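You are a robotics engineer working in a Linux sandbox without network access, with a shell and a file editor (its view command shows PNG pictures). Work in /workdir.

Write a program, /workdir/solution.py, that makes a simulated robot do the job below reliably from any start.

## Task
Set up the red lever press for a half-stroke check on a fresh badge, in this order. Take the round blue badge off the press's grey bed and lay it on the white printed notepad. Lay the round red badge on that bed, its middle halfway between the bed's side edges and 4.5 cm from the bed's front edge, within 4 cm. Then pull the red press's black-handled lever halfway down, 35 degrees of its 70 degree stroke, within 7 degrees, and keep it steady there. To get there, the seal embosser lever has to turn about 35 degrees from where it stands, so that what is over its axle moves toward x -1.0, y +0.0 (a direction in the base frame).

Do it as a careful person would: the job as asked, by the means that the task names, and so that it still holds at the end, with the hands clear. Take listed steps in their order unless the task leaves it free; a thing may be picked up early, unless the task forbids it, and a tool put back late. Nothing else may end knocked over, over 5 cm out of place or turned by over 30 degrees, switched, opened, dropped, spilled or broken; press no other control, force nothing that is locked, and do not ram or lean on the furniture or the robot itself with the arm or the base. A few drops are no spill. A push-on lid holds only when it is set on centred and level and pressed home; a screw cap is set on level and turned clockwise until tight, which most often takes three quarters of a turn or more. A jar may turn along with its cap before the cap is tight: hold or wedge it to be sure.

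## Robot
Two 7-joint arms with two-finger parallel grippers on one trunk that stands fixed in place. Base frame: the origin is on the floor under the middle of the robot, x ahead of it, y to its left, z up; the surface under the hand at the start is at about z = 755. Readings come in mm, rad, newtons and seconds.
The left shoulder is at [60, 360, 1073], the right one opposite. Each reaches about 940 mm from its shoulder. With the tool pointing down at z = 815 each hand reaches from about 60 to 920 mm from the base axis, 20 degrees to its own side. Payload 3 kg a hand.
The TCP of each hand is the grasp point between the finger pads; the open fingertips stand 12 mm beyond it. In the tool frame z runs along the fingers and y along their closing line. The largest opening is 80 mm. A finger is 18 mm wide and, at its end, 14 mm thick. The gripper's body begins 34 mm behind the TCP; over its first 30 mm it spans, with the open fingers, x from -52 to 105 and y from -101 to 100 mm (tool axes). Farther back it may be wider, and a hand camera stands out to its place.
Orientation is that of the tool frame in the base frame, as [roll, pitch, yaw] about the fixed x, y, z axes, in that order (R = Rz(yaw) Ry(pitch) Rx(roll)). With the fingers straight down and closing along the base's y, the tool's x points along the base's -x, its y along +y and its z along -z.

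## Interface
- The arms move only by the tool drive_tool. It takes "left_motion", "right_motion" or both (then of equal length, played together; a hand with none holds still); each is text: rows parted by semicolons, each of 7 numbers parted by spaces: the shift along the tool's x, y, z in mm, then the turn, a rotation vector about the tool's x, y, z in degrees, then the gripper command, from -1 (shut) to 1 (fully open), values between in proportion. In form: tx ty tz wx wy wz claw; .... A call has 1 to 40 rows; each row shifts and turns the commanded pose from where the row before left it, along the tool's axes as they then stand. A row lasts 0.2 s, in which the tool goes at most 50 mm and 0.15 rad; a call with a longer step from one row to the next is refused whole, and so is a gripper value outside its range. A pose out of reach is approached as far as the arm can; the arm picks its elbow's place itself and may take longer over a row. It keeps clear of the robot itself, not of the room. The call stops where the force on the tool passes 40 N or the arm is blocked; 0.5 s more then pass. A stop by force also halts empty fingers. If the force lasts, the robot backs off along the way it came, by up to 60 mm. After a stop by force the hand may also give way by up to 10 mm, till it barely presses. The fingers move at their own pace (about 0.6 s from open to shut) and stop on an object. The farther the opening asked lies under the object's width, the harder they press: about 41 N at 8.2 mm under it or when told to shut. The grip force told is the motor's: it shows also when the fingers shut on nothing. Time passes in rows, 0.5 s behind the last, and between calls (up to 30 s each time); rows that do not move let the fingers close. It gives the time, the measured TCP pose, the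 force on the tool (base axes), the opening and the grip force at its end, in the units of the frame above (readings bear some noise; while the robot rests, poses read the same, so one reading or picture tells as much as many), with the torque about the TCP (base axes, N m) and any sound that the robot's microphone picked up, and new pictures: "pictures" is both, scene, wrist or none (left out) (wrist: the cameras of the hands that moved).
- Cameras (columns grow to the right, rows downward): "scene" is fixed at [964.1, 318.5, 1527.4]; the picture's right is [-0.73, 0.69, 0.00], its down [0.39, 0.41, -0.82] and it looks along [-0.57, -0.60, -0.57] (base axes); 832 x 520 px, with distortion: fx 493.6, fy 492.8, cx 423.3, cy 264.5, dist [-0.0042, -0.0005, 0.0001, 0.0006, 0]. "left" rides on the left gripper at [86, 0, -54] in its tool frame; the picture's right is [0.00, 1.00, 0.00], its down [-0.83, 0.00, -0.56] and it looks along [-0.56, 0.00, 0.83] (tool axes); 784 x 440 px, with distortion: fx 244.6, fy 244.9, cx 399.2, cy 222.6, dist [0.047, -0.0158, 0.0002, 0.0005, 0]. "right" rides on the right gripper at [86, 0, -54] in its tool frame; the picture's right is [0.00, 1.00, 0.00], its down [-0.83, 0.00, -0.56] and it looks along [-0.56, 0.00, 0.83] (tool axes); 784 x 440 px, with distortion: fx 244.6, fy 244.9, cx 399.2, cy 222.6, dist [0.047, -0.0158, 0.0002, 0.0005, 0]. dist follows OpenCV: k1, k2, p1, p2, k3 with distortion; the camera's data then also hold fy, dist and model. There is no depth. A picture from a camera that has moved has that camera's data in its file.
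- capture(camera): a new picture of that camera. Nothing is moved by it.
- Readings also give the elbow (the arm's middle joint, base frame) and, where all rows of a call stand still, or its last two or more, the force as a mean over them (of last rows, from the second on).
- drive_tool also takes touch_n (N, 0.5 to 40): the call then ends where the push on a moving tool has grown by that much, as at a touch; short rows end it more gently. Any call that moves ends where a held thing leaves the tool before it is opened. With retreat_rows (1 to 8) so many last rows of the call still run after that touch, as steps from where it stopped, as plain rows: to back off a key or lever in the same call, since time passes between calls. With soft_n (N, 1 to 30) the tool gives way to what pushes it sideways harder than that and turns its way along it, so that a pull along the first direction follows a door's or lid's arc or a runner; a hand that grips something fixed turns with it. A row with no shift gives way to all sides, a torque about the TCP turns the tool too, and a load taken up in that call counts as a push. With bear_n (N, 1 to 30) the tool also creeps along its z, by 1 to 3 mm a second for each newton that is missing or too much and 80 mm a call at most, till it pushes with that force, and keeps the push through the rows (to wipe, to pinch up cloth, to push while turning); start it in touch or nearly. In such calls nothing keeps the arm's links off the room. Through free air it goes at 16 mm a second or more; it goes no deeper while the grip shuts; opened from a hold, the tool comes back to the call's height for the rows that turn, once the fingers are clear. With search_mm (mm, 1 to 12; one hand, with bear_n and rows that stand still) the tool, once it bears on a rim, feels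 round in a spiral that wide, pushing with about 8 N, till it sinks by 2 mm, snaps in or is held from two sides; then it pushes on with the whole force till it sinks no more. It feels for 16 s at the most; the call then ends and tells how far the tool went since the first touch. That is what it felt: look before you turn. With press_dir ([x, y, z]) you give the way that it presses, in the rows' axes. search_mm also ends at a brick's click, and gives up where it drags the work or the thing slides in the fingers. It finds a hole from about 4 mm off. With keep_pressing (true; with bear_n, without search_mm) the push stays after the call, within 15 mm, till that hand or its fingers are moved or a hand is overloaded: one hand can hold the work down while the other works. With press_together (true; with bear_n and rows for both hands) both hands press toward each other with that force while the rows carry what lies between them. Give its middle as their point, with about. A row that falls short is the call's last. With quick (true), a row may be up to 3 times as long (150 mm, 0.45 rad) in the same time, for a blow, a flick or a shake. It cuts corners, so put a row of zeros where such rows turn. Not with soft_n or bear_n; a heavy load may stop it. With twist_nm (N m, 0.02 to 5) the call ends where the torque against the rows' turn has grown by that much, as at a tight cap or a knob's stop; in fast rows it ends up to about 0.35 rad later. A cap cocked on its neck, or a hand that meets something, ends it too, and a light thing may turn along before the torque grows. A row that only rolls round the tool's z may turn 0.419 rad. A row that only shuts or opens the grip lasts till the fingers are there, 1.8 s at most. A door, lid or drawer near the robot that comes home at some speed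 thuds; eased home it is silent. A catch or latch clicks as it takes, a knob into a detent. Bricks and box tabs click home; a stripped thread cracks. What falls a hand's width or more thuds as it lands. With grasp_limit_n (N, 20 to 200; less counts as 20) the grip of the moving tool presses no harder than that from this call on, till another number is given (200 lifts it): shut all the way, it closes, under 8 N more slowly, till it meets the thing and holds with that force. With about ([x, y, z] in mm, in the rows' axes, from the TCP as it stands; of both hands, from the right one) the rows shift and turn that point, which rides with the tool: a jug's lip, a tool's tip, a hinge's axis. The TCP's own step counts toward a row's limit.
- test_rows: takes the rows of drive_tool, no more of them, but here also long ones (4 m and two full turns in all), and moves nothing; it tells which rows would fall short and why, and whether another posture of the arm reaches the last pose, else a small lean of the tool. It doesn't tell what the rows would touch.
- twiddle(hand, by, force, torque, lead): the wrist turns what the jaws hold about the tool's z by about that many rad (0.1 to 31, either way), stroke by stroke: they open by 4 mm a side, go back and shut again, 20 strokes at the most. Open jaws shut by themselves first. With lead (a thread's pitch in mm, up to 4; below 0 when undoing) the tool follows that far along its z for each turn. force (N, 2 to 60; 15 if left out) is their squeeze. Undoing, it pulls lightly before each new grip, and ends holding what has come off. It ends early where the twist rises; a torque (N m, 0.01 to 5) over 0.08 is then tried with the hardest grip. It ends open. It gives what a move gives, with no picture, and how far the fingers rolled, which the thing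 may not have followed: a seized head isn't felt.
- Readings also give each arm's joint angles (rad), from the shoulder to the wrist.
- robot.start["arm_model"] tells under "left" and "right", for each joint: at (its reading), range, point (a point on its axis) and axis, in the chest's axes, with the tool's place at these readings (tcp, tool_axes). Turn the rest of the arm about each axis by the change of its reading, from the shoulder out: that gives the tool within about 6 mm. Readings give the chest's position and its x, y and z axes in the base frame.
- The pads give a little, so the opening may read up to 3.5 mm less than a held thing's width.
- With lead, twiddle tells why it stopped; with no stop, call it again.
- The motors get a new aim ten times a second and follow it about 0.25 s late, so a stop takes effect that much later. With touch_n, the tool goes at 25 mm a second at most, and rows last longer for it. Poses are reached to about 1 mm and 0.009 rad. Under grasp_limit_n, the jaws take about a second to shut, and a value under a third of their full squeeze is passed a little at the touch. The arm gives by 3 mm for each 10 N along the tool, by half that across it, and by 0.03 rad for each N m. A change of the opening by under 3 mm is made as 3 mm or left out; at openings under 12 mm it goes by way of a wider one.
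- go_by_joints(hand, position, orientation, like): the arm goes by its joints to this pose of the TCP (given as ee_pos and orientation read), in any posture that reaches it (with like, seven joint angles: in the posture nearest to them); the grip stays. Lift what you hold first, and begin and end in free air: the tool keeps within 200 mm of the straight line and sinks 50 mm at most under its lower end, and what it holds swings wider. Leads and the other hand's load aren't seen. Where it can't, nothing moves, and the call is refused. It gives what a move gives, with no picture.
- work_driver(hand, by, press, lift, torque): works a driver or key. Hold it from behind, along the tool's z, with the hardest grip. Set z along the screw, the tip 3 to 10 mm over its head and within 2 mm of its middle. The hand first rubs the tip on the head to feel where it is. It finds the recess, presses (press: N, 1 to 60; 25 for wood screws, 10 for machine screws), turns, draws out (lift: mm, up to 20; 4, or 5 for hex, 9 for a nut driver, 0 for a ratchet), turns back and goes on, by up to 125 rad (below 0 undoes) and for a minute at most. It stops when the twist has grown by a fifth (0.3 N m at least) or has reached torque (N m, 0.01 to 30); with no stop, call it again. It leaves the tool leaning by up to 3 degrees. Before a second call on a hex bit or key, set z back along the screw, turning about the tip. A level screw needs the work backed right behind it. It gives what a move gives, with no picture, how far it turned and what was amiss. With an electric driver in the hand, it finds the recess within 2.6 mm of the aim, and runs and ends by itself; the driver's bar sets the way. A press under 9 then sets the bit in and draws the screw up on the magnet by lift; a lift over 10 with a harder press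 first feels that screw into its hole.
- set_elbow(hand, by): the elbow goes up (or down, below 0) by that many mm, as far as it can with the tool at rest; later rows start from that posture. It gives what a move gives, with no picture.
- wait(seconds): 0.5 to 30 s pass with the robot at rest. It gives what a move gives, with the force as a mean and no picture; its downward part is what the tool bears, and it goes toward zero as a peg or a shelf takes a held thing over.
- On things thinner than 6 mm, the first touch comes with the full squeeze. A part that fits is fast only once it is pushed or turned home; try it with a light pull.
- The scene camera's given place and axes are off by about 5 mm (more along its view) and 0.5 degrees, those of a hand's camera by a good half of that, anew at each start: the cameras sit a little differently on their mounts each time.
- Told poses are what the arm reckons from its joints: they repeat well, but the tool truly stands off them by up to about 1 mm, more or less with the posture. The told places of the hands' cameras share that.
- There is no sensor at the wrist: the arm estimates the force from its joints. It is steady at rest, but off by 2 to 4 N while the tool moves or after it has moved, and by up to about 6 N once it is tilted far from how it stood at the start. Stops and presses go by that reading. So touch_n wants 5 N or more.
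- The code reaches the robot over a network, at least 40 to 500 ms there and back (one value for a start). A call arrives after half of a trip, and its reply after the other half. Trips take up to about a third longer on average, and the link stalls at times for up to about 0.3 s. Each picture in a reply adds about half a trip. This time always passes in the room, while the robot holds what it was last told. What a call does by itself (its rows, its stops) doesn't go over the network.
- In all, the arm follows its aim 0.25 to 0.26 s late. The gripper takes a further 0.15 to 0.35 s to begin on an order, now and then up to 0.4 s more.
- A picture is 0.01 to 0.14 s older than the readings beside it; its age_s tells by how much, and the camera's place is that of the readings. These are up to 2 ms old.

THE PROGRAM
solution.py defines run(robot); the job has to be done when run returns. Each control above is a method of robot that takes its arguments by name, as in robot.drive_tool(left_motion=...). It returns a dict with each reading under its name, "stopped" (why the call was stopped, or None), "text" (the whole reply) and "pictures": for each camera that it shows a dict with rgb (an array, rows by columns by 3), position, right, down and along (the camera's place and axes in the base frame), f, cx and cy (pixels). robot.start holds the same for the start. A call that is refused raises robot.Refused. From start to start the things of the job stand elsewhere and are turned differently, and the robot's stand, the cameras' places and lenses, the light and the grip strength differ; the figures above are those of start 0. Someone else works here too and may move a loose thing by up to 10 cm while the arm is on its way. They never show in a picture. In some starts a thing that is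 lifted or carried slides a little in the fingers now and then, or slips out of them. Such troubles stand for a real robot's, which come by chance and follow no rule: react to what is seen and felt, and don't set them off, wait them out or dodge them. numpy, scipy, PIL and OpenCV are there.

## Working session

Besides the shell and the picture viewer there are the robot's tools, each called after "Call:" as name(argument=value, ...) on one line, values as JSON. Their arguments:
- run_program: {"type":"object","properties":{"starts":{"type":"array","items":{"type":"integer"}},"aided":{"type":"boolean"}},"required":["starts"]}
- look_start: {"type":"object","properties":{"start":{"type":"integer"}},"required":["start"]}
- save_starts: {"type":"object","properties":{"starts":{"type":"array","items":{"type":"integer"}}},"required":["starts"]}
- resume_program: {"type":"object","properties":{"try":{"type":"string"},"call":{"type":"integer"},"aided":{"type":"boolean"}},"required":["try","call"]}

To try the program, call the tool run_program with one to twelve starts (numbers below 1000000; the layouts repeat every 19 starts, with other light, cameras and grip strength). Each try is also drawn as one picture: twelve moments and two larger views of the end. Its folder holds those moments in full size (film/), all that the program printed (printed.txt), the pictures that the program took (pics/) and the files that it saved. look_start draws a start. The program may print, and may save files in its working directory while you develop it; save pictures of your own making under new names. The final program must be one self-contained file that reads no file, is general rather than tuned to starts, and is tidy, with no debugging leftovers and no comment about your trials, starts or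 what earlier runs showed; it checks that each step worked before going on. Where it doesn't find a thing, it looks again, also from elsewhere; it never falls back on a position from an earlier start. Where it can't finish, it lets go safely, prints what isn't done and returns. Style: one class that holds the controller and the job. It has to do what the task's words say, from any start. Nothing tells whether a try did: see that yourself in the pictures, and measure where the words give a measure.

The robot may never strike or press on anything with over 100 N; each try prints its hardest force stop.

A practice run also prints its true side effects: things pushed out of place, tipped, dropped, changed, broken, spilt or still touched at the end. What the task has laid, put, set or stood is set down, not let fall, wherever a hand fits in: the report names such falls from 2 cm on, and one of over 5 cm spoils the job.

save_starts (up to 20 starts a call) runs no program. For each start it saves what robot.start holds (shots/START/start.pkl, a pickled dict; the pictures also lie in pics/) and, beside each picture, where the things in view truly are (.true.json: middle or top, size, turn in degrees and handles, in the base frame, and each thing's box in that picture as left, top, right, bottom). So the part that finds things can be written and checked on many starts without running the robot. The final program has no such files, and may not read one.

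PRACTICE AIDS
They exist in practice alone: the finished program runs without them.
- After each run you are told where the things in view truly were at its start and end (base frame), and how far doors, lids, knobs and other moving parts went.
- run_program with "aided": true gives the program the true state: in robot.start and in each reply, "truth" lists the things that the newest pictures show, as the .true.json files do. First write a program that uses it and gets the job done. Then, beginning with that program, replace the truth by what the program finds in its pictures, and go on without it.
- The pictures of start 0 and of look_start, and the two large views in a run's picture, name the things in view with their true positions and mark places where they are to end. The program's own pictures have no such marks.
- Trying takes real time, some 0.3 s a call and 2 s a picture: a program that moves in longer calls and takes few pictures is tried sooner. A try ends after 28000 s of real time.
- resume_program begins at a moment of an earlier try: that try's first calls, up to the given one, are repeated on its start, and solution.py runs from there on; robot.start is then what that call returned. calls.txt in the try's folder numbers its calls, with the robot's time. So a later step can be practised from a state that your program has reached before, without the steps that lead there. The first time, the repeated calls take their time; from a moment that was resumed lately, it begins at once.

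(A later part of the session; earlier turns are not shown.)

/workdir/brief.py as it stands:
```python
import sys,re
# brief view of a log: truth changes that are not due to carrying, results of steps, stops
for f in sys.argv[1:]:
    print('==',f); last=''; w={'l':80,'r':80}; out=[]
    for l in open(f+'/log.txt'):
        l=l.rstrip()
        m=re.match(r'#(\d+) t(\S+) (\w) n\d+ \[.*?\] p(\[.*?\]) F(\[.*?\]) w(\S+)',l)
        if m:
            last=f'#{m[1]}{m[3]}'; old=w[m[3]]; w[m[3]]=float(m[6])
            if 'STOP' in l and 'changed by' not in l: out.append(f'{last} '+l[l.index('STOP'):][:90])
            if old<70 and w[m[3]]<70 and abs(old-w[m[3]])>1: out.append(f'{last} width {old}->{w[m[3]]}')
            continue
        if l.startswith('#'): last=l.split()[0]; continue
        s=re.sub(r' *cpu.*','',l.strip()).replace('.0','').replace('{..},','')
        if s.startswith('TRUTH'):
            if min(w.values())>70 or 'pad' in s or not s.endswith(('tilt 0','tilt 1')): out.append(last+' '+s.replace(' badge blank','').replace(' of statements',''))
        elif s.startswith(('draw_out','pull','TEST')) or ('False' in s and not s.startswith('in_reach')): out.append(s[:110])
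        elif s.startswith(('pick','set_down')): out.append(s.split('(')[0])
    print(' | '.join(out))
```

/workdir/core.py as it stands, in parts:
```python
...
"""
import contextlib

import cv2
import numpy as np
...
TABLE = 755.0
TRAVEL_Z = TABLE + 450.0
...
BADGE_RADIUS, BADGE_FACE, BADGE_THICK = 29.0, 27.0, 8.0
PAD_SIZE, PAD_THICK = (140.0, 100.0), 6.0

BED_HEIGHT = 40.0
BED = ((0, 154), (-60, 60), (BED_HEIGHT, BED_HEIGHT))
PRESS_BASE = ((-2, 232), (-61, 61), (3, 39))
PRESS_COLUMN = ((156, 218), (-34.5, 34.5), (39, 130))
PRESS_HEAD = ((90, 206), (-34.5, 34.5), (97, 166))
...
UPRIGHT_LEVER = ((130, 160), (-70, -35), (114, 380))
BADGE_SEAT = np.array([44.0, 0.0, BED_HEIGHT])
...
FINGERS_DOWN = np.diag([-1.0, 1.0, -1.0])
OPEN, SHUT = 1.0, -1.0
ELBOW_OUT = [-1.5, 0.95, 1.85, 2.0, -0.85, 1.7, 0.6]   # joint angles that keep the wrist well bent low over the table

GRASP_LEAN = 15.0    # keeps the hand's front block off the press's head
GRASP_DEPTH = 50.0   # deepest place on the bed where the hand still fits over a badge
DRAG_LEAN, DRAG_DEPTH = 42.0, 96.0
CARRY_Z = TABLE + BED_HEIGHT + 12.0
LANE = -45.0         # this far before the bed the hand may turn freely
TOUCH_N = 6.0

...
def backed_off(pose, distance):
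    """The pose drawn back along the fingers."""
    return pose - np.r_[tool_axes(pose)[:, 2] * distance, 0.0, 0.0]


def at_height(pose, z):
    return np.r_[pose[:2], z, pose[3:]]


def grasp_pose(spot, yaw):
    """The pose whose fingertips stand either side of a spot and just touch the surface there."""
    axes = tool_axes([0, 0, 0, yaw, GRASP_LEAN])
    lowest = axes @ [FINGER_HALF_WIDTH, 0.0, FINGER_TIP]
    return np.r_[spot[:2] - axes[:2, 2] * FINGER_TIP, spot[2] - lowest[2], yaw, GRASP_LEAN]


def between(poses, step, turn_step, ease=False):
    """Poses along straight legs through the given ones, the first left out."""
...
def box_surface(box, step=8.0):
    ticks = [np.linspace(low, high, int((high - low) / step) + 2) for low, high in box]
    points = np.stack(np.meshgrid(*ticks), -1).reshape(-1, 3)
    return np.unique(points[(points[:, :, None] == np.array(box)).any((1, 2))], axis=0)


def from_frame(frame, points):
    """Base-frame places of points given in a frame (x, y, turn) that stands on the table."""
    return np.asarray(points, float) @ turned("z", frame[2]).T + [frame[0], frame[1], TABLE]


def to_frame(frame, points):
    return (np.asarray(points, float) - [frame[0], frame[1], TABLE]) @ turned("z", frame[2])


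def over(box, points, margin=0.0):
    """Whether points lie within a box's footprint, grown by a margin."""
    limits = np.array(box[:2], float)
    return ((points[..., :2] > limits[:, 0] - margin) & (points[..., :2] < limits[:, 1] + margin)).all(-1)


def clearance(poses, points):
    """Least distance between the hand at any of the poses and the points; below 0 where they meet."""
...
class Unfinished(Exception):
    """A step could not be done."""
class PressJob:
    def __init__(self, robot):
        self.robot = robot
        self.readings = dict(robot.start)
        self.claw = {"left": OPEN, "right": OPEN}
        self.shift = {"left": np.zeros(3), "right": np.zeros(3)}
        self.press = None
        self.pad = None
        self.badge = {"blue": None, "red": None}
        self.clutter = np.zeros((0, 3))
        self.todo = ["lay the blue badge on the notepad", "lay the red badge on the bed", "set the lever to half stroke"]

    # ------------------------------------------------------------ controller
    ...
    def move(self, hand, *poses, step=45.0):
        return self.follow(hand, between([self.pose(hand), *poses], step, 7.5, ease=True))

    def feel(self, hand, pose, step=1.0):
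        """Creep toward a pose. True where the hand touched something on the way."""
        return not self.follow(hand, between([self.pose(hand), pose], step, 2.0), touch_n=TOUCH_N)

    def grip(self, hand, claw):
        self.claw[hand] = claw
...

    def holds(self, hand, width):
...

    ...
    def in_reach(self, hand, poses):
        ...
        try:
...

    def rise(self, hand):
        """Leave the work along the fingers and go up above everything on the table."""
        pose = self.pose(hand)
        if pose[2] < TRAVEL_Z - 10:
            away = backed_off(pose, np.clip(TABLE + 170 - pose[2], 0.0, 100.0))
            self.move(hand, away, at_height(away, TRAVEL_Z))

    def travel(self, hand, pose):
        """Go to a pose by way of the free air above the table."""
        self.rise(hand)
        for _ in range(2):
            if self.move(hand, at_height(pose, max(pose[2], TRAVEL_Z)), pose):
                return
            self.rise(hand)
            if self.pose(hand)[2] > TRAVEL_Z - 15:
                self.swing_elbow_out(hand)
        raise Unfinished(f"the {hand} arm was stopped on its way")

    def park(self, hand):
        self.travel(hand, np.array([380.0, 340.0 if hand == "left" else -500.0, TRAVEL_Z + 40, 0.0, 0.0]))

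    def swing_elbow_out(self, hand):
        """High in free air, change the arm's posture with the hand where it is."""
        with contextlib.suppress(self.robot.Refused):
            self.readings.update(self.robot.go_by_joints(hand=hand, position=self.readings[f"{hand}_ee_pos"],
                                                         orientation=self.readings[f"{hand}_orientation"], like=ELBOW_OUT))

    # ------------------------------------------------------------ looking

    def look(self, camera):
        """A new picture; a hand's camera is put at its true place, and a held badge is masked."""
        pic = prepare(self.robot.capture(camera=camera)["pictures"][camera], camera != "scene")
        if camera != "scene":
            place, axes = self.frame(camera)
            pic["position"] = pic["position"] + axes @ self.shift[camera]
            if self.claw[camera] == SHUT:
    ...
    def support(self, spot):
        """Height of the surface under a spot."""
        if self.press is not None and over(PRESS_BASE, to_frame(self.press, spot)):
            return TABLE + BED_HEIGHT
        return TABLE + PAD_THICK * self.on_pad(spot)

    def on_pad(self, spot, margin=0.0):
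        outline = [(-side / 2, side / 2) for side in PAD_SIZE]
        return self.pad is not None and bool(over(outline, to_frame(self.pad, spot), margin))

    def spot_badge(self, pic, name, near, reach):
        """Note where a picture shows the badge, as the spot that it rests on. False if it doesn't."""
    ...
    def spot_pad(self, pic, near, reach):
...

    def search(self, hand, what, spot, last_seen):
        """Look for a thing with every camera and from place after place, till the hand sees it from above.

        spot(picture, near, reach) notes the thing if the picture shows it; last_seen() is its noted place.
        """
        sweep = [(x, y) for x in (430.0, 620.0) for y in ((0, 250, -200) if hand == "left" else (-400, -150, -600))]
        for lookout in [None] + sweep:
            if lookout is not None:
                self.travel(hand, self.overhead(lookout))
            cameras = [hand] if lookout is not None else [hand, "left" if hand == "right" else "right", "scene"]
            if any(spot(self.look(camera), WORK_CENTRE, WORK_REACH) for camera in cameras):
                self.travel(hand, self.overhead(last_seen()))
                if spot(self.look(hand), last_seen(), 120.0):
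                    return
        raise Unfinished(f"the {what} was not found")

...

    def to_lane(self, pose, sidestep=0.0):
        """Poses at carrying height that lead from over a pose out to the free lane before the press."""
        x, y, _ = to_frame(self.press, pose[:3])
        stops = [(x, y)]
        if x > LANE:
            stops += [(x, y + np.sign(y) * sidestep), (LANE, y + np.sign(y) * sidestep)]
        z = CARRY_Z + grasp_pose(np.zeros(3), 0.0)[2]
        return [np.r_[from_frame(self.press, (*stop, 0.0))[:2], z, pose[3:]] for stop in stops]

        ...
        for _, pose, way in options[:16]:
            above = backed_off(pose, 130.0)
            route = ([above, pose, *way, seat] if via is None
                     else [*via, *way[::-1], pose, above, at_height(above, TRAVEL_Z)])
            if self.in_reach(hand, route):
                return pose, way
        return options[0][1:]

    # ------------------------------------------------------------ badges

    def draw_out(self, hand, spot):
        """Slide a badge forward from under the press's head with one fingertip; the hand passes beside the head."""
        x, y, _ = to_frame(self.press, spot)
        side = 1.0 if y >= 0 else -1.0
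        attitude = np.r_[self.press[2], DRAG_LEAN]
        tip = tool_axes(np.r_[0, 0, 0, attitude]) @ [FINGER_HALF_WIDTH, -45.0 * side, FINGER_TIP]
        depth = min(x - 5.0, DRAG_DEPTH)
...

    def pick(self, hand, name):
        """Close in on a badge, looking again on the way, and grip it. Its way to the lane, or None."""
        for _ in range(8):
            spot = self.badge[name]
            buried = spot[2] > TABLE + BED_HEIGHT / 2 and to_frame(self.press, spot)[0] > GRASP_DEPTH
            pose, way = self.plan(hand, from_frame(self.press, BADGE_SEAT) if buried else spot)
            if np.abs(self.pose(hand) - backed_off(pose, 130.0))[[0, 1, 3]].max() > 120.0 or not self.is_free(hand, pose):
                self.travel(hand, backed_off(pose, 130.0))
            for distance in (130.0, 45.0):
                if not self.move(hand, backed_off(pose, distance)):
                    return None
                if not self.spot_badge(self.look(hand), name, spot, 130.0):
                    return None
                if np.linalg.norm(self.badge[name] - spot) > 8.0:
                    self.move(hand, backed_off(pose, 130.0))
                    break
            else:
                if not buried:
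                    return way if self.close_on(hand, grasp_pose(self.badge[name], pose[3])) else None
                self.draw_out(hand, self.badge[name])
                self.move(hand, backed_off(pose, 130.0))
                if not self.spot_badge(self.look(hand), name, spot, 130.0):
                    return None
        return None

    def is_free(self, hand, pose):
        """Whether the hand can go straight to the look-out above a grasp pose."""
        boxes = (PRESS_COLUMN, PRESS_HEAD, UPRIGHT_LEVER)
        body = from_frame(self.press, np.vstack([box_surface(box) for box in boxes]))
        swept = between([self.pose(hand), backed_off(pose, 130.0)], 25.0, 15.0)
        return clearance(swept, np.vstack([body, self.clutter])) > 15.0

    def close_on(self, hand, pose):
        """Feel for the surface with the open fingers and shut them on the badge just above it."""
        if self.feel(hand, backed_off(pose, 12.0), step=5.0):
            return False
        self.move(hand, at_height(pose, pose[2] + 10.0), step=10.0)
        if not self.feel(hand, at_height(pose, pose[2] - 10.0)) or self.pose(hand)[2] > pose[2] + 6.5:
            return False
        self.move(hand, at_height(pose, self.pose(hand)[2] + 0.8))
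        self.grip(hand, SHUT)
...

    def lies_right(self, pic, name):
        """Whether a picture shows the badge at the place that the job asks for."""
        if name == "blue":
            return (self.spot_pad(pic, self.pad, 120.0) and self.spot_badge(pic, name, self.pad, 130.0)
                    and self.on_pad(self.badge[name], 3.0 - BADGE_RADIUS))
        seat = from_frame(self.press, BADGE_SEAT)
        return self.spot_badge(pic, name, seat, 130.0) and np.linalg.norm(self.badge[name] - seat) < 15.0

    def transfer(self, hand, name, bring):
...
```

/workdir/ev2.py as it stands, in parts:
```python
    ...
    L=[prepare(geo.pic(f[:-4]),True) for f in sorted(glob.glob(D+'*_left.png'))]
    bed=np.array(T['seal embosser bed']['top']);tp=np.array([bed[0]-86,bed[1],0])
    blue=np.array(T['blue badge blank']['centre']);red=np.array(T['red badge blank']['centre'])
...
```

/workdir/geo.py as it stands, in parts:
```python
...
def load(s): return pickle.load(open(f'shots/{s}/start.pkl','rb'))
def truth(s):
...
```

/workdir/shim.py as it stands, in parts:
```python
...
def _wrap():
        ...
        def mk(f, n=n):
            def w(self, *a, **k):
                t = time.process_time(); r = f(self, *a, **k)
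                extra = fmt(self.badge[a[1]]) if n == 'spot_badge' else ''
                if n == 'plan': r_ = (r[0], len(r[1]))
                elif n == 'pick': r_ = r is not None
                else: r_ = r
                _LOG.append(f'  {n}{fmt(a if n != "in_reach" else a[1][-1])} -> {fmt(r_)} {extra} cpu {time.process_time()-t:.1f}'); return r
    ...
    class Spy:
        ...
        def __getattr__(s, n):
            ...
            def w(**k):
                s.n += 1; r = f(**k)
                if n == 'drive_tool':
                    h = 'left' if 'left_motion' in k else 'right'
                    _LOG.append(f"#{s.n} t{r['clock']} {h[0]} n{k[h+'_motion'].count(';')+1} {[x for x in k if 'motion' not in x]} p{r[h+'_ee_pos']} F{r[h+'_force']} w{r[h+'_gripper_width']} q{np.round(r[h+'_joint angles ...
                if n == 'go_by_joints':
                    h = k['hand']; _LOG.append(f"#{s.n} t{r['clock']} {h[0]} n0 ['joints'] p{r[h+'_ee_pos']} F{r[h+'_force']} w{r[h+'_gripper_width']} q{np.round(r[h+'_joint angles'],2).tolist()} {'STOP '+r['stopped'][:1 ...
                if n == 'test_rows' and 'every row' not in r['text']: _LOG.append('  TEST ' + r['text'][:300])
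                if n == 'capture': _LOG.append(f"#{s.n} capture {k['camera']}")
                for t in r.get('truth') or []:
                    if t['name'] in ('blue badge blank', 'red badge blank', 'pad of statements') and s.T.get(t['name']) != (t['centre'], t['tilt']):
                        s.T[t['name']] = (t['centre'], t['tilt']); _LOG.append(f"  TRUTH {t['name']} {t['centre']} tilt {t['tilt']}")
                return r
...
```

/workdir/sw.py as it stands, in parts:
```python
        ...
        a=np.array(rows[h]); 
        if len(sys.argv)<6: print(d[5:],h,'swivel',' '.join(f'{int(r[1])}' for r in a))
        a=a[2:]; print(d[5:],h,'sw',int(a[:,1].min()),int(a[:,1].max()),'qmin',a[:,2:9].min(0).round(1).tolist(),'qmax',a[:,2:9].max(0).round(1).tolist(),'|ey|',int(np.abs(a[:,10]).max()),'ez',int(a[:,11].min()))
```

```bash
cd /workdir && cp core.py core_v1.py && python3 - <<'E'
s=open('core.py').read()
def rep(a,b):
    global s
    assert s.count(a)==1,(s.count(a),a)
    s=s.replace(a,b)
def cut(a,b,new):
    global s
    i=s.index(a); j=s.index(b,i); s=s[:i]+new+s[j:]
rep('''LANE = -45.0         # this far before the bed the hand may turn freely
''','''LANE, GATE = -45.0, 125.0   # this far before the bed, or beside its middle, the hand may begin to turn
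WRIST, WRIST_ROOM = 207.0, 335.0   # the wrist lies so far behind the TCP, and needs such room from the shoulder
YAWS = np.arange(-135.0, 136.0, 15.0)
''')
rep('''        self.clutter = np.zeros((0, 3))
''','''        self.clutter = np.zeros((0, 3))
        self.failed_grasps = []
''')
rep("def feel(self, hand, pose, step=1.0):","def feel(self, hand, pose, step=0.6):")
cut('''    def rise(self, hand):''','''    def travel(self''','''    def wrist_room(self, hand, pose):
        """Distance from the shoulder to the wrist at a pose."""
        shoulder = np.add(self.readings["chest position"], self.robot.start["arm_model"][hand]["point"][0])
        return np.linalg.norm(backed_off(pose, WRIST)[:3] - shoulder)

    def above(self, hand, pose, distance=LOOKOUT):
        """The pose drawn back along the fingers; where that cramps the arm, raised and set upright instead."""
        if self.at_press(pose) or self.wrist_room(hand, backed_off(pose, LOOKOUT)) > WRIST_ROOM + 20:
            return backed_off(pose, distance)
        return np.r_[pose[:2], pose[2] + distance, pose[3], pose[4] * max(0.0, 1.0 - distance / LOOKOUT)]

    def rise(self, hand):
        """Leave the work and go up above everything on the table. False where the arm did not get there."""
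        pose = self.pose(hand)
        away = self.above(hand, pose, np.clip(TABLE + 170 - pose[2], 0.0, LOOKOUT))
        return pose[2] > TRAVEL_Z - 10 or self.move(hand, away, at_height(away, TRAVEL_Z))

''')
cut('''        self.rise(hand)
        for _ in range(2):''','''    def park(self''','''        for _ in range(2):
            if self.rise(hand) and self.move(hand, at_height(pose, max(pose[2], TRAVEL_Z)), pose):
                return
            if self.rise(hand) or self.pose(hand)[2] > TABLE + 160:
                self.swing_elbow_out(hand)
        raise Unfinished(f"the {hand} arm was stopped on its way")

''')
cut('''        """High in free air, change''','''    # ------------------------------------------------------------ looking''','''        """In free air, change the arm's posture to one that is not cramped lower down."""
        x, y, z = self.readings[f"{hand}_ee_pos"]
        with contextlib.suppress(self.robot.Refused):
            self.readings.update(self.robot.go_by_joints(hand=hand, position=[x, y, max(z, TRAVEL_Z)],
                                                         orientation=self.readings[f"{hand}_orientation"], like=ELBOW_OUT))

''')
rep('''CARRY_Z =''','''LOOKOUT = 130.0      # from this far above a spot the hand's camera shows all around it
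CARRY_Z =''')
rep('''        if self.press is not None and over(PRESS_BASE, to_frame(self.press, spot)):
            return TABLE + BED_HEIGHT
        return TABLE + PAD_THICK * self.on_pad(spot)
''','''        return TABLE + (BED_HEIGHT if self.at_press(spot) else PAD_THICK * self.on_pad(spot))

    def at_press(self, spot):
        return self.press is not None and bool(over(PRESS_BASE, to_frame(self.press, spot[:3])))
''')
cut('''    def to_lane(self''','''    # ------------------------------------------------------------ badges''','''    def seat(self):
        return from_frame(self.press, BADGE_SEAT)

    def grasp_poses(self, spot):
        """The poses in which the hand can hold a badge that rests at a spot."""
        return [grasp_pose(spot, yaw) for yaw in ([self.press[2]] if self.at_press(spot) else YAWS)]

    def exits(self, pose, toward):
        """Ways at carrying height from a grasp pose out to where the hand may turn toward another pose."""
        (x, y, _), aim = to_frame(self.press, pose[:3]), to_frame(self.press, toward[:3])
        if self.at_press(pose) and self.at_press(toward):
            options = [[]]
        elif self.at_press(pose):
            options = [[(LANE, y)]] + [[(x, np.sign(aim[1]) * GATE)]] * int(abs(aim[1]) > GATE)
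        else:
            aside = y + np.sign(y) * 80.0
            options = [[]] + [[(LANE, y)], [(x, aside), (LANE, aside)], [(x, aside), (0.0, aside)]] * int(x > 0.0)
        z = CARRY_Z + grasp_pose(np.zeros(3), 0.0)[2]
        return [[pose] + [np.r_[from_frame(self.press, (*stop, 0.0))[:2], z, pose[3:]] for stop in [(x, y), *stops]]
                for stops in options]

    def hazard(self, hand, poses, obstacles):
        """How near a way through the poses comes to the press, to obstacles and to the arm's own shoulder."""
        swept = between(poses, 25.0, 15.0)
        unproven = [pose for pose in swept if abs(pose[3] - self.press[2]) > 2.0 or pose[2] < TABLE + BED_HEIGHT
                    or to_frame(self.press, pose[:3])[0] > GRASP_DEPTH]
        return (2 * max(0.0, 18.0 - clearance(unproven, from_frame(self.press, PRESS_POINTS)))
                + max(0.0, 18.0 - clearance(swept, obstacles))
                + max(0.0, WRIST_ROOM - min(self.wrist_room(hand, pose) for pose in swept)) / 2)

    def plan(self, hand, starts, ends):
        """The best way for a held badge from one of the starts to one of the ends: a list of poses, both included."""
        empty, obstacles = self.claw[hand] == OPEN, self.clutter
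        if empty and not self.on_pad(starts[0][:3]):
            obstacles = np.vstack([obstacles, from_frame(self.pad, box_surface(PAD))])
        options = []
        for start, end in itertools.product(starts, ends):
            failures = sum(np.linalg.norm((start - failed)[:3]) < 20 and abs((start - failed + 90)[3] % 180 - 90) < 25
                           for failed in self.failed_grasps)
            for way_out, way_in in itertools.product(self.exits(start, end), self.exits(end, start)):
                way = way_out + way_in[::-1]
                route = [self.above(hand, start), *way] if empty else [*way, self.above(hand, end)]
                legs = np.diff(way, axis=0)
                effort = np.linalg.norm(legs[:, :3], axis=1).sum() / 60 + np.abs(legs[:, 3]).sum() / 20
                options.append((self.hazard(hand, route, obstacles) + effort + 8 * failures, way, route))
        options.sort(key=lambda option: option[0])
        for _, way, route in options[:20]:
            if self.in_reach(hand, route + [at_height(route[-1], TRAVEL_Z)] * (not empty)):
                return way
        return options[0][1]

''')
cut('''    def pick(self, hand, name):''','''    def lies_right(self''','''    def pick(self, hand, name):
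        """Close in on a badge, looking again on the way, and grip it. False where that failed."""
        for _ in range(8):
            spot = self.badge[name]
            buried = self.at_press(spot) and to_frame(self.press, spot)[0] > GRASP_DEPTH
            poses = self.grasp_poses(self.seat() if buried else spot)
            pose = poses[0] if len(poses) == 1 else self.plan(hand, poses, self.grasp_poses(self.seat()))[0]
            lookout = self.above(hand, pose)
            if self.hazard(hand, [self.pose(hand), lookout], self.clutter) > 3.0:
                self.travel(hand, lookout)
            for stop in (lookout, self.above(hand, pose, 45.0)):
                if not (self.move(hand, stop) and self.spot_badge(self.look(hand), name, spot, 130.0)):
                    return False
                if np.linalg.norm(self.badge[name] - spot) > 8.0:
                    break
            else:
                if not buried:
                    return self.close_on(hand, grasp_pose(self.badge[name], pose[3]))
                self.draw_out(hand, self.badge[name])
            if not (self.move(hand, lookout) and self.spot_badge(self.look(hand), name, spot, 130.0)):
                return False
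        return False

    def close_on(self, hand, pose):
        """Feel for the surface with the open fingers and shut them on the badge just above it."""
        if (self.move(hand, at_height(pose, pose[2] + 16.0), step=15.0)
                and not self.feel(hand, at_height(pose, pose[2] + 4.0), step=1.5)):
            self.feel(hand, at_height(pose, pose[2] - 8.0))
        if abs(self.pose(hand)[2] - pose[2]) < 6.5:
            self.move(hand, at_height(pose, self.pose(hand)[2] + 0.8))
            self.grip(hand, SHUT)
        if not self.holds(hand, 2 * BADGE_RADIUS):
            self.failed_grasps.append(pose)
        return self.holds(hand, 2 * BADGE_RADIUS)

    def carry(self, hand, *poses):
        return self.move(hand, *poses, step=25.0) and self.holds(hand, 2 * BADGE_RADIUS)

    def set_down(self, hand, pose):
        """Lower the held badge till it rests, and let go. False where it was lost before that."""
        if not self.carry(hand, at_height(pose, pose[2] + 12.0)):
            return False
        if not self.feel(hand, at_height(pose, pose[2] + 5.0), step=1.5):
            self.feel(hand, at_height(pose, pose[2] - 8.0))
        rested = self.holds(hand, 2 * BADGE_RADIUS)
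        self.grip(hand, OPEN)
        self.move(hand, self.above(hand, self.pose(hand)), step=30.0)
        return rested

    def bring_to_pad(self, hand):
        """Carry the held badge over the notepad, following it if it was moved, and set it down."""
        for _ in range(4):
            aim = self.pad
            *way, pose = self.plan(hand, [self.pose(hand)], self.grasp_poses(np.r_[aim[:2], TABLE + PAD_THICK]))
            if not self.carry(hand, *way[1:]):
                return False
            if not any(self.spot_pad(self.look(camera), aim, 130.0) for camera in (hand, OTHER[hand], "scene")):
                if not self.carry(hand, self.above(hand, pose)):
                    return False
                self.spot_pad(self.look(hand), aim, 130.0)
            if np.linalg.norm(self.pad[:2] - aim[:2]) < 10.0:
                return self.set_down(hand, pose)
        return False

    def bring_to_bed(self, hand):
        *way, pose = self.plan(hand, [self.pose(hand)], self.grasp_poses(self.seat()))
        return self.carry(hand, *way[1:]) and self.set_down(hand, pose)

''')
rep('''        seat = from_frame(self.press, BADGE_SEAT)
        return self.spot_badge(pic, name, seat, 130.0) and np.linalg.norm(self.badge[name] - seat) < 15.0
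''','''        return self.spot_badge(pic, name, self.seat(), 130.0) and np.linalg.norm(self.badge[name] - self.seat()) < 15.0
''')
rep('''            self.swing_elbow_out(hand)
            way = self.pick(hand, name)
            if way is not None and bring(hand, way):
''','''            if self.wrist_room(hand, self.pose(hand)) < 2 * WRIST_ROOM:
                self.swing_elbow_out(hand)
            if self.pick(hand, name) and bring(hand):
''')
rep('''[hand, "left" if hand == "right" else "right", "scene"]''','''[hand, OTHER[hand], "scene"]''')
rep('''OPEN, SHUT = 1.0, -1.0
''','''OPEN, SHUT = 1.0, -1.0
OTHER = {"left": "right", "right": "left"}
''')
rep("import contextlib\n","import contextlib\nimport itertools\n")
rep('''PAD_SIZE, PAD_THICK = (140.0, 100.0), 6.0
''','''PAD_SIZE, PAD_THICK = (140.0, 100.0), 6.0
PAD = ((-70, 70), (-50, 50), (0, PAD_THICK))
''')
rep('''        outline = [(-side / 2, side / 2) for side in PAD_SIZE]
        return self.pad is not None and bool(over(outline, to_frame(self.pad, spot), margin))''','''        return self.pad is not None and bool(over(PAD, to_frame(self.pad, spot), margin))''')
rep('''def from_frame(frame, points):''','''PRESS_POINTS = np.vstack([box_surface(box) for box in (PRESS_BASE, PRESS_COLUMN, PRESS_HEAD, UPRIGHT_LEVER)])


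def from_frame(frame, points):''')
open('core.py','w').write(s)
s=open('shim.py').read()
rep("if n == 'plan': r_ = (r[0], len(r[1]))","if n == 'plan': a = a[:1]; r_ = ' '.join(str(np.round(p[[0, 1, 3]]).astype(int).tolist()) for p in r)")
rep("                elif n == 'pick': r_ = r is not None\n","")
open('shim.py','w').write(s)
E
python3 -c "
import pickle;s=pickle.load(open('shots/0/start.pkl','rb'));print([k for k in s if 'chest' in k], s['arm_model']['left']['point'][0])"
cat > offplan.py <<'E'
import core,numpy as np,pickle,time,geo,sys
from core import *
class Rb:
    Refused=Exception
    def __init__(s,st): s.start=st
for s in range(19):
    st=geo.load(s); T=geo.truth(s); j=PressJob(Rb(st)); j.in_reach=lambda *a:True
    b=T['seal embosser bed']; c=b.get('top') or b.get('centre'); j.press=np.array([c[0]-86,c[1],0.])
    pad=T['pad of statements']; j.pad=np.array([*pad['centre'][:2],pad['turn']+90]); 
    j.clutter=from_frame(j.press,np.vstack([box_surface(b) for b in (((-100,200),(-420,-405),(25,88)),((178,400),(-200,-80),(25,160)),((290,330),(210,250),(25,78)))]))
    f=lambda w:' '.join(str(np.round(p[[0,1,3]]).astype(int).tolist()).replace(' ','') for p in w[1:-1])
    t=time.time(); j.claw['right']=SHUT
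    w=j.plan('right',j.grasp_poses(j.seat()),j.grasp_poses(np.r_[j.pad[:2],761])); t1=time.time()-t
    r=np.r_[T['red badge blank']['centre'][:2],755]; t=time.time()
    w2=j.plan('left',j.grasp_poses(r),j.grasp_poses(j.seat()))
    print(s,f(w),'hz',round(j.hazard('right',w,j.clutter)),f'{t1:.1f}s','|',f(w2),'hz',round(j.hazard('left',w2,j.clutter)),f'{time.time()-t:.1f}s')
E
python3 offplan.py
```

```text
['chest position', 'chest axes'] [60.0, 360.0, 0.0]Traceback (most recent call last):
  File "/workdir/offplan.py", line 9, in <module>
    pad=T['pad of statements']; j.pad=np.array([*pad['centre'][:2],pad['turn']+90]);
                                                                   ~~~^^^^^^^^
KeyError: 'turn'
```

```bash
cd /workdir && python3 -c "
import geo;T=geo.truth(4);print(T['pad of statements'],T['seal embosser bed'])
for k,t in T.items():
    c=t.get('centre') or t.get('top')
    if c and c[0]<1000 and -700<c[1]<350 and c[2]>740: print(k,[c[0]-555,c[1]+150,c[2]-755],t.get('size'),end='; ')"; sed -i "s/pad\['turn'\]/[v for k,v in pad.items() if 'turn' in k or 'yaw' in k][0]/" offplan.py; python3 offplan.py
```

```text
{'name': 'pad of statements', 'centre': [604.0, -465.0, 758.0], 'size': [100.0, 140.0, 6.0], 'yaw': 5.0, 'tilt': 0, 'foot_top_z': [755.0, 761.0], 'box': [327, 169, 385, 209]} {'name': 'seal embosser bed', 'top': [641.0, -150.0, 795.0], 'size': [103.0, 138.0], 'yaw': -90.0}
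blue badge blank [41.0, 0.0, 44.0] [58.0, 58.0, 8.0]; pad of statements [49.0, -315.0, 3.0] [100.0, 140.0, 6.0]; red badge blank [-24.0, 239.0, 4.0] [58.0, 58.0, 8.0]; seal embosser bed [86.0, 0.0, 40.0] [103.0, 138.0]; seal embosser lever [145.0, -54.0, 255.0] None; 0 [546,-200,0] [546,-325,0] [527,-522,-60] hz 0 2.4s | [570,0,0] [546,-75,0] [546,-200,0] hz 0 1.8s
1 [546,-200,0] [546,-325,0] [446,-428,0] hz 0 0.3s | [390,44,0] [546,-75,0] [546,-200,0] hz 0 0.3s
2 [496,-150,0] [496,-275,0] [459,-422,0] hz 0 2.2s | [386,186,15] [496,-25,0] [496,-150,0] hz 0 0.4s
3 [496,-150,0] [496,-275,0] [438,-438,-30] hz 0 0.5s | [362,210,60] [496,-25,0] [496,-150,0] hz 0 0.3s
4 [596,-150,0] [596,-275,0] [602,-462,-60] hz 0 2.6s | [528,89,0] [596,-25,0] [596,-150,0] hz 0 0.3s
5 [496,-200,0] [496,-325,0] [476,-462,0] hz 0 2.1s | [478,-46,-30] [496,-75,0] [496,-200,0] hz 0 2.1s
6 [546,-150,0] [546,-275,0] [437,-342,-30] hz 0 0.3s | [405,-107,0] [460,-150,0] [546,-150,0] hz 0 0.2s
7 [496,-150,0] [496,-275,0] [401,-359,-75] hz 0 0.3s | [384,150,0] [496,-25,0] [496,-150,0] hz 0 0.3s
8 [546,-150,0] [546,-275,0] [448,-320,0] hz 0 0.4s | [463,28,0] [546,-25,0] [546,-150,0] hz 0 0.4s
9 [496,-200,0] [496,-325,0] [396,-434,60] hz 0 0.3s | [361,154,15] [496,-75,0] [496,-200,0] hz 0 0.3s
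10 [546,-150,0] [546,-275,0] [520,-436,-15] hz 0 2.3s | [514,-4,-30] [546,-25,0] [546,-150,0] hz 0 2.0s
11 [446,-150,0] [446,-275,0] [394,-441,-120] hz 0 0.4s | [325,-95,0] [360,-150,0] [446,-150,0] hz 0 0.2s
12 [496,-150,0] [496,-275,0] [410,-332,-60] hz 0 0.3s | [531,233,0] [496,-25,0] [496,-150,0] hz 0 1.6s
13 [546,-150,0] [546,-275,0] [460,-371,0] hz 0 0.3s | [657,-21,-75] [546,-25,0] [546,-150,0] hz 0 3.0s
14 [546,-150,0] [546,-275,0] [430,-399,30] hz 0 0.3s | [508,226,0] [546,-25,0] [546,-150,0] hz 0 1.5s
15 [446,-150,0] [446,-275,0] [459,-417,0] hz 0 2.4s | [645,-8,-90] [446,-25,0] [446,-150,0] hz 0 3.7s
16 [496,-150,0] [496,-275,0] [396,-422,-90] hz 0 0.4s | [334,-2,0] [410,-150,0] [496,-150,0] hz 0 0.3s
17 [496,-150,0] [496,-275,0] [489,-404,0] hz 0 2.1s | [390,82,0] [496,-25,0] [496,-150,0] hz 0 0.3s
18 [546,-150,0] [546,-275,0] [483,-449,-45] hz 0 0.4s | [627,-11,-60] [546,-25,0] [546,-150,0] hz 0 3.3s
```

```bash
cd /workdir && cat core.py shim.py > solution.py && sed -i 's/a=a\[2:\]; print/a=a[min(2,len(a)-1):]; print/; s/if len(sys.argv)<6/if len(sys.argv)<3/' sw.py && sed -i "s/out.append(s\[:110\])/out.append(s[:90])/" brief.py
```

```text
(no output)
```

Call:
run_program(starts=[39,26,28,49,31,35,41,33], aided=true)

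```text
start 39: the program ran to its end; ended at 158 s after 88 calls; force stops 0; side effects: none; picture: runs/010_start39/film.png
truly, at the start (base frame, mm): blue badge blank middle [546.0, -200.0, 799.0], turned -90.0 degrees; pad of statements middle [449.0, -428.0, 758.0], turned 117.0 degrees; red badge blank middle [393.0, 44.0, 759.0], turned -126.0 degrees; seal embosser bed top [591.0, -200.0, 795.0], turned -90.0 degrees; seal embosser lever middle [650.0, -254.0, 1010.0], turned to 0.0 degrees (shut 0.0, open 70.0)
truly, at the end (base frame, mm): blue badge blank middle [447.0, -429.0, 765.0], turned 155.0 degrees; pad of statements middle [449.0, -428.0, 758.0], turned 117.0 degrees; red badge blank middle [548.0, -199.0, 799.0], turned -51.0 degrees; seal embosser bed top [591.0, -200.0, 795.0], turned -90.0 degrees; seal embosser lever middle [574.0, -254.0, 985.0], turned to 37.1 degrees (shut 0.0, open 70.0); badge press lever middle [770.0, -404.0, 1013.0], turned to 0.0 degrees (shut 0.0, open 70.0)
truly, parts that move: seal embosser lever turns from 0 (shut) to 70 (open) degrees: 0 at the start, 0 to 37.1 on the way, 37.1 at the end; badge press lever turns from 0 (shut) to 70 (open) degrees: 0 at the start, 0 to 0 on the way, 0 at the end; seal embosser ram slides from -1 (shut) to 31 (open) mm: -1 at the start, -1 to 14.9 on the way, 14.9 at the end; badge press ram slides from -1 (shut) to 31 (open) mm: -1 at the start, -1 to -1 on the way, -1 at the end; cream cabinet top drawer key turns from 0 (shut) to 90 (open) degrees: -0 at the start, -0 to -0 on the way, -0 at the end; cream cabinet top drawer slides from 0 (shut) to 285 (open) mm: 0 at the start, 0 to 0 on the way, 0 at the end; cream cabinet middle drawer slides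 from 0 (shut) to 285 (open) mm: 0 at the start, 0 to 0 on the way, 0 at the end
Done: blue badge on the notepad, red badge on the bed, lever at half stroke.

start 26: the program ran to its end; ended at 152 s after 88 calls; force stops 0; side effects: none; picture: runs/010_start26/film.png
truly, at the start (base frame, mm): blue badge blank middle [496.0, -150.0, 799.0], turned -90.0 degrees; pad of statements middle [402.0, -362.0, 758.0], turned -64.0 degrees; red badge blank middle [387.0, 150.0, 759.0], turned 106.0 degrees; seal embosser bed top [541.0, -150.0, 795.0], turned -90.0 degrees; seal embosser lever middle [600.0, -204.0, 1010.0], turned to 0.0 degrees (shut 0.0, open 70.0); badge press lever middle [720.0, -354.0, 1013.0], turned to 0.0 degrees (shut 0.0, open 70.0)
truly, at the end (base frame, mm): blue badge blank middle [400.0, -362.0, 765.0], turned -15.0 degrees; pad of statements middle [402.0, -362.0, 758.0], turned -64.0 degrees; red badge blank middle [498.0, -149.0, 799.0], turned 106.0 degrees; seal embosser bed top [541.0, -150.0, 795.0], turned -90.0 degrees; seal embosser lever middle [528.0, -204.0, 987.0], turned to 35.0 degrees (shut 0.0, open 70.0); badge press lever middle [720.0, -354.0, 1013.0], turned to 0.0 degrees (shut 0.0, open 70.0)
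truly, parts that move: seal embosser lever turns from 0 (shut) to 70 (open) degrees: 0 at the start, 0 to 35 on the way, 35 at the end; badge press lever turns from 0 (shut) to 70 (open) degrees: 0 at the start, 0 to 0 on the way, 0 at the end; seal embosser ram slides from -1 (shut) to 31 (open) mm: -1 at the start, -1 to 14 on the way, 14 at the end; badge press ram slides from -1 (shut) to 31 (open) mm: -1 at the start, -1 to -1 on the way, -1 at the end; cream cabinet top drawer key turns from 0 (shut) to 90 (open) degrees: -0 at the start, -0 to -0 on the way, -0 at the end; cream cabinet top drawer slides from 0 (shut) to 285 (open) mm: 0 at the start, 0 to 0 on the way, 0 at the end; cream cabinet middle drawer slides from 0 (shut) to 285 (open) mm: 0 at the start, 0 to 0 on the way, 0 at the end
Done: blue badge on the notepad, red badge on the bed, lever at half stroke.

start 28: the program ran to its end; ended at 163 s after 95 calls; force stops 0; side effects: none; picture: runs/010_start28/film.png
truly, at the start (base frame, mm): blue badge blank middle [496.0, -200.0, 799.0], turned -90.0 degrees; pad of statements middle [398.0, -431.0, 758.0], turned -68.0 degrees; red badge blank middle [364.0, 155.0, 759.0], turned -116.0 degrees; seal embosser bed top [541.0, -200.0, 795.0], turned -90.0 degrees; seal embosser lever middle [600.0, -254.0, 1010.0], turned to 0.0 degrees (shut 0.0, open 70.0); badge press lever middle [720.0, -404.0, 1013.0], turned to 0.0 degrees (shut 0.0, open 70.0)
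truly, at the end (base frame, mm): blue badge blank middle [395.0, -431.0, 765.0], turned 45.0 degrees; pad of statements middle [398.0, -431.0, 758.0], turned -68.0 degrees; red badge blank middle [496.0, -198.0, 799.0], turned -114.0 degrees; seal embosser bed top [541.0, -200.0, 795.0], turned -90.0 degrees; seal embosser lever middle [527.0, -254.0, 986.0], turned to 35.7 degrees (shut 0.0, open 70.0); badge press lever middle [720.0, -404.0, 1013.0], turned to 0.0 degrees (shut 0.0, open 70.0)
truly, parts that move: seal embosser lever turns from 0 (shut) to 70 (open) degrees: 0 at the start, 0 to 35.7 on the way, 35.7 at the end; badge press lever turns from 0 (shut) to 70 (open) degrees: 0 at the start, 0 to 0 on the way, 0 at the end; seal embosser ram slides from -1 (shut) to 31 (open) mm: -1 at the start, -1 to 14.3 on the way, 14.3 at the end; badge press ram slides from -1 (shut) to 31 (open) mm: -1 at the start, -1 to -1 on the way, -1 at the end; cream cabinet top drawer key turns from 0 (shut) to 90 (open) degrees: -0 at the start, -0 to -0 on the way, -0 at the end; cream cabinet top drawer slides from 0 (shut) to 285 (open) mm: 0 at the start, 0 to 0 on the way, 0 at the end; cream cabinet middle drawer slides from 0 (shut) to 285 (open) mm: 0 at the start, 0 to 0 on the way, 0 at the end
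Done: blue badge on the notepad, red badge on the bed, lever at half stroke.

start 49: the program ran to its end; ended at 69 s after 47 calls; force stops 0; side effects: none; picture: runs/010_start49/film.png
truly, at the start (base frame, mm): blue badge blank middle [446.0, -150.0, 799.0], turned -90.0 degrees; pad of statements middle [392.0, -444.0, 758.0], turned -40.0 degrees; red badge blank middle [328.0, -95.0, 759.0], turned 29.0 degrees; seal embosser bed top [491.0, -150.0, 795.0], turned -90.0 degrees; seal embosser lever middle [550.0, -204.0, 1010.0], turned to 0.0 degrees (shut 0.0, open 70.0); badge press lever middle [670.0, -354.0, 1013.0], turned to 0.0 degrees (shut 0.0, open 70.0)
truly, at the end (base frame, mm): blue badge blank middle [524.0, -156.0, 799.0], turned -92.0 degrees; pad of statements middle [392.0, -444.0, 758.0], turned -40.0 degrees; red badge blank middle [328.0, -95.0, 759.0], turned 29.0 degrees; seal embosser bed top [491.0, -150.0, 795.0], turned -90.0 degrees; seal embosser lever middle [550.0, -204.0, 1010.0], turned to 0.0 degrees (shut 0.0, open 70.0); seal embosser ram middle [530.0, -150.0, 837.0], slid to -1.0 (shut -1.0, open 31.0); seal embosser middle [520.0, -150.0, 838.0], turned -90.0 degrees; badge press ram middle [650.0, -290.0, 840.0], slid to -1.0 (shut -1.0, open 31.0); badge press middle [670.0, -290.0, 839.0], turned -90.0 degrees; cream cabinet top drawer key middle [271.0, 2.0, 684.0], turned to -0.0 degrees (shut 0.0, open 90.0); badge press lever middle [670.0, -354.0, 1013.0], turned to 0.0 degrees (shut 0.0, open 70.0); cream cabinet top drawer middle [415.0, -7.0, 590.0], slid to 0.0 (shut 0.0, open 285.0); red membership book middle [585.0, 115.0, 757.0], turned -90.0 degrees; black glue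 gun middle [680.0, -500.0, 788.0], turned -82.0 degrees; black binder clip middle [450.0, -615.0, 820.0], turned -30.0 degrees; old mains adapter middle [450.0, -615.0, 784.0], turned -90.0 degrees
truly, parts that move: seal embosser lever turns from 0 (shut) to 70 (open) degrees: 0 at the start, 0 to 0 on the way, 0 at the end; badge press lever turns from 0 (shut) to 70 (open) degrees: 0 at the start, 0 to 0 on the way, 0 at the end; seal embosser ram slides from -1 (shut) to 31 (open) mm: -1 at the start, -1 to -1 on the way, -1 at the end; badge press ram slides from -1 (shut) to 31 (open) mm: -1 at the start, -1 to -1 on the way, -1 at the end; cream cabinet top drawer key turns from 0 (shut) to 90 (open) degrees: -0 at the start, -0 to -0 on the way, -0 at the end; cream cabinet top drawer slides from 0 (shut) to 285 (open) mm: 0 at the start, 0 to 0 on the way, 0 at the end
Stopped: the right arm was stopped on its way. Not done: lay the blue badge on the notepad; lay the red badge on the bed; set the lever to half stroke.

start 31: the program ran to its end; ended at 175 s after 88 calls; force stops 0; side effects: none; picture: runs/010_start31/film.png
truly, at the start (base frame, mm): blue badge blank middle [496.0, -150.0, 799.0], turned -90.0 degrees; pad of statements middle [412.0, -335.0, 758.0], turned 32.0 degrees; red badge blank middle [534.0, 233.0, 759.0], turned -44.0 degrees; seal embosser bed top [541.0, -150.0, 795.0], turned -90.0 degrees; seal embosser lever middle [600.0, -204.0, 1010.0], turned to 0.0 degrees (shut 0.0, open 70.0); badge press lever middle [720.0, -354.0, 1013.0], turned to 0.0 degrees (shut 0.0, open 70.0)
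truly, at the end (base frame, mm): blue badge blank middle [411.0, -336.0, 765.0], turned 0.0 degrees; pad of statements middle [412.0, -335.0, 758.0], turned 32.0 degrees; red badge blank middle [497.0, -150.0, 799.0], turned -44.0 degrees; seal embosser bed top [541.0, -150.0, 795.0], turned -90.0 degrees; seal embosser lever middle [527.0, -204.0, 987.0], turned to 35.3 degrees (shut 0.0, open 70.0); badge press lever middle [720.0, -354.0, 1013.0], turned to 0.0 degrees (shut 0.0, open 70.0)
truly, parts that move: seal embosser lever turns from 0 (shut) to 70 (open) degrees: 0 at the start, 0 to 35.3 on the way, 35.3 at the end; badge press lever turns from 0 (shut) to 70 (open) degrees: 0 at the start, 0 to 0 on the way, 0 at the end; seal embosser ram slides from -1 (shut) to 31 (open) mm: -1 at the start, -1 to 14.1 on the way, 14.1 at the end; badge press ram slides from -1 (shut) to 31 (open) mm: -1 at the start, -1 to -1 on the way, -1 at the end; cream cabinet top drawer key turns from 0 (shut) to 90 (open) degrees: -0 at the start, -0 to -0 on the way, -0 at the end; cream cabinet top drawer slides from 0 (shut) to 285 (open) mm: 0 at the start, 0 to 0 on the way, 0 at the end
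Done: blue badge on the notepad, red badge on the bed, lever at half stroke.

start 35: the program ran to its end; ended at 157 s after 95 calls; force stops 0; side effects: none; picture: runs/010_start35/film.png
truly, at the start (base frame, mm): blue badge blank middle [496.0, -150.0, 799.0], turned -90.0 degrees; pad of statements middle [396.0, -425.0, 758.0], turned -29.0 degrees; red badge blank middle [337.0, -2.0, 759.0], turned 25.0 degrees; seal embosser bed top [541.0, -150.0, 795.0], turned -90.0 degrees; seal embosser lever middle [600.0, -204.0, 1010.0], turned to 0.0 degrees (shut 0.0, open 70.0); badge press lever middle [720.0, -354.0, 1013.0], turned to 0.0 degrees (shut 0.0, open 70.0)
truly, at the end (base frame, mm): blue badge blank middle [395.0, -423.0, 765.0], turned -180.0 degrees; pad of statements middle [396.0, -425.0, 758.0], turned -29.0 degrees; red badge blank middle [498.0, -150.0, 799.0], turned 159.0 degrees; seal embosser bed top [541.0, -150.0, 795.0], turned -90.0 degrees; seal embosser lever middle [528.0, -204.0, 987.0], turned to 35.2 degrees (shut 0.0, open 70.0); badge press lever middle [720.0, -354.0, 1013.0], turned to 0.0 degrees (shut 0.0, open 70.0)
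truly, parts that move: seal embosser lever turns from 0 (shut) to 70 (open) degrees: 0 at the start, 0 to 35.2 on the way, 35.2 at the end; badge press lever turns from 0 (shut) to 70 (open) degrees: 0 at the start, 0 to 0 on the way, 0 at the end; seal embosser ram slides from -1 (shut) to 31 (open) mm: -1 at the start, -1 to 14.1 on the way, 14.1 at the end; badge press ram slides from -1 (shut) to 31 (open) mm: -1 at the start, -1 to -1 on the way, -1 at the end; cream cabinet top drawer key turns from 0 (shut) to 90 (open) degrees: -0 at the start, -0 to -0 on the way, -0 at the end; cream cabinet top drawer slides from 0 (shut) to 285 (open) mm: 0 at the start, 0 to 0 on the way, 0 at the end; cream cabinet middle drawer slides from 0 (shut) to 285 (open) mm: 0 at the start, 0 to 0 on the way, 0 at the end
Done: blue badge on the notepad, red badge on the bed, lever at half stroke.

start 41: the program ran to its end; ended at 191 s after 105 calls; force stops 0; side effects: none; picture: runs/010_start41/film.png
truly, at the start (base frame, mm): blue badge blank middle [496.0, -150.0, 799.0], turned -90.0 degrees; pad of statements middle [441.0, -440.0, 758.0], turned -30.0 degrees; red badge blank middle [364.0, 213.0, 759.0], turned 153.0 degrees; seal embosser bed top [541.0, -150.0, 795.0], turned -90.0 degrees; seal embosser lever middle [600.0, -204.0, 1010.0], turned to 0.0 degrees (shut 0.0, open 70.0); badge press lever middle [720.0, -354.0, 1013.0], turned to 0.0 degrees (shut 0.0, open 70.0)
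truly, at the end (base frame, mm): blue badge blank middle [441.0, -443.0, 765.0], turned -134.0 degrees; pad of statements middle [441.0, -440.0, 758.0], turned -30.0 degrees; red badge blank middle [500.0, -149.0, 799.0], turned -84.0 degrees; seal embosser bed top [541.0, -150.0, 795.0], turned -90.0 degrees; seal embosser lever middle [528.0, -204.0, 987.0], turned to 34.9 degrees (shut 0.0, open 70.0); badge press lever middle [720.0, -354.0, 1013.0], turned to 0.0 degrees (shut 0.0, open 70.0)
truly, parts that move: seal embosser lever turns from 0 (shut) to 70 (open) degrees: 0 at the start, 0 to 34.9 on the way, 34.9 at the end; badge press lever turns from 0 (shut) to 70 (open) degrees: 0 at the start, 0 to 0 on the way, 0 at the end; seal embosser ram slides from -1 (shut) to 31 (open) mm: -1 at the start, -1 to 14 on the way, 14 at the end; badge press ram slides from -1 (shut) to 31 (open) mm: -1 at the start, -1 to -1 on the way, -1 at the end; cream cabinet top drawer key turns from 0 (shut) to 90 (open) degrees: -0 at the start, -0 to -0 on the way, -0 at the end; cream cabinet top drawer slides from 0 (shut) to 285 (open) mm: 0 at the start, 0 to 0 on the way, 0 at the end
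Done: blue badge on the notepad, red badge on the bed, lever at half stroke.

start 33: the program ran to its end; ended at 175 s after 105 calls; force stops 0; side effects: none; picture: runs/010_start33/film.png
truly, at the start (base frame, mm): blue badge blank middle [546.0, -150.0, 799.0], turned -90.0 degrees; pad of statements middle [433.0, -397.0, 758.0], turned -131.0 degrees; red badge blank middle [511.0, 226.0, 759.0], turned 122.0 degrees; seal embosser bed top [591.0, -150.0, 795.0], turned -90.0 degrees; seal embosser lever middle [650.0, -204.0, 1010.0], turned to 0.0 degrees (shut 0.0, open 70.0); badge press lever middle [770.0, -354.0, 1013.0], turned to 0.0 degrees (shut 0.0, open 70.0)
truly, at the end (base frame, mm): blue badge blank middle [430.0, -400.0, 765.0], turned -130.0 degrees; pad of statements middle [433.0, -397.0, 758.0], turned -131.0 degrees; red badge blank middle [548.0, -151.0, 799.0], turned 122.0 degrees; seal embosser bed top [591.0, -150.0, 795.0], turned -90.0 degrees; seal embosser lever middle [576.0, -204.0, 986.0], turned to 36.2 degrees (shut 0.0, open 70.0); badge press lever middle [770.0, -354.0, 1013.0], turned to 0.0 degrees (shut 0.0, open 70.0)
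truly, parts that move: seal embosser lever turns from 0 (shut) to 70 (open) degrees: 0 at the start, 0 to 36.2 on the way, 36.2 at the end; badge press lever turns from 0 (shut) to 70 (open) degrees: 0 at the start, 0 to 0 on the way, 0 at the end; seal embosser ram slides from -1 (shut) to 31 (open) mm: -1 at the start, -1 to 14.5 on the way, 14.5 at the end; badge press ram slides from -1 (shut) to 31 (open) mm: -1 at the start, -1 to -1 on the way, -1 at the end; cream cabinet top drawer key turns from 0 (shut) to 90 (open) degrees: -0 at the start, -0 to -0 on the way, -0 at the end; cream cabinet top drawer slides from 0 (shut) to 285 (open) mm: 0 at the start, 0 to 0 on the way, 0 at the end
Done: blue badge on the notepad, red badge on the bed, lever at half stroke.
```

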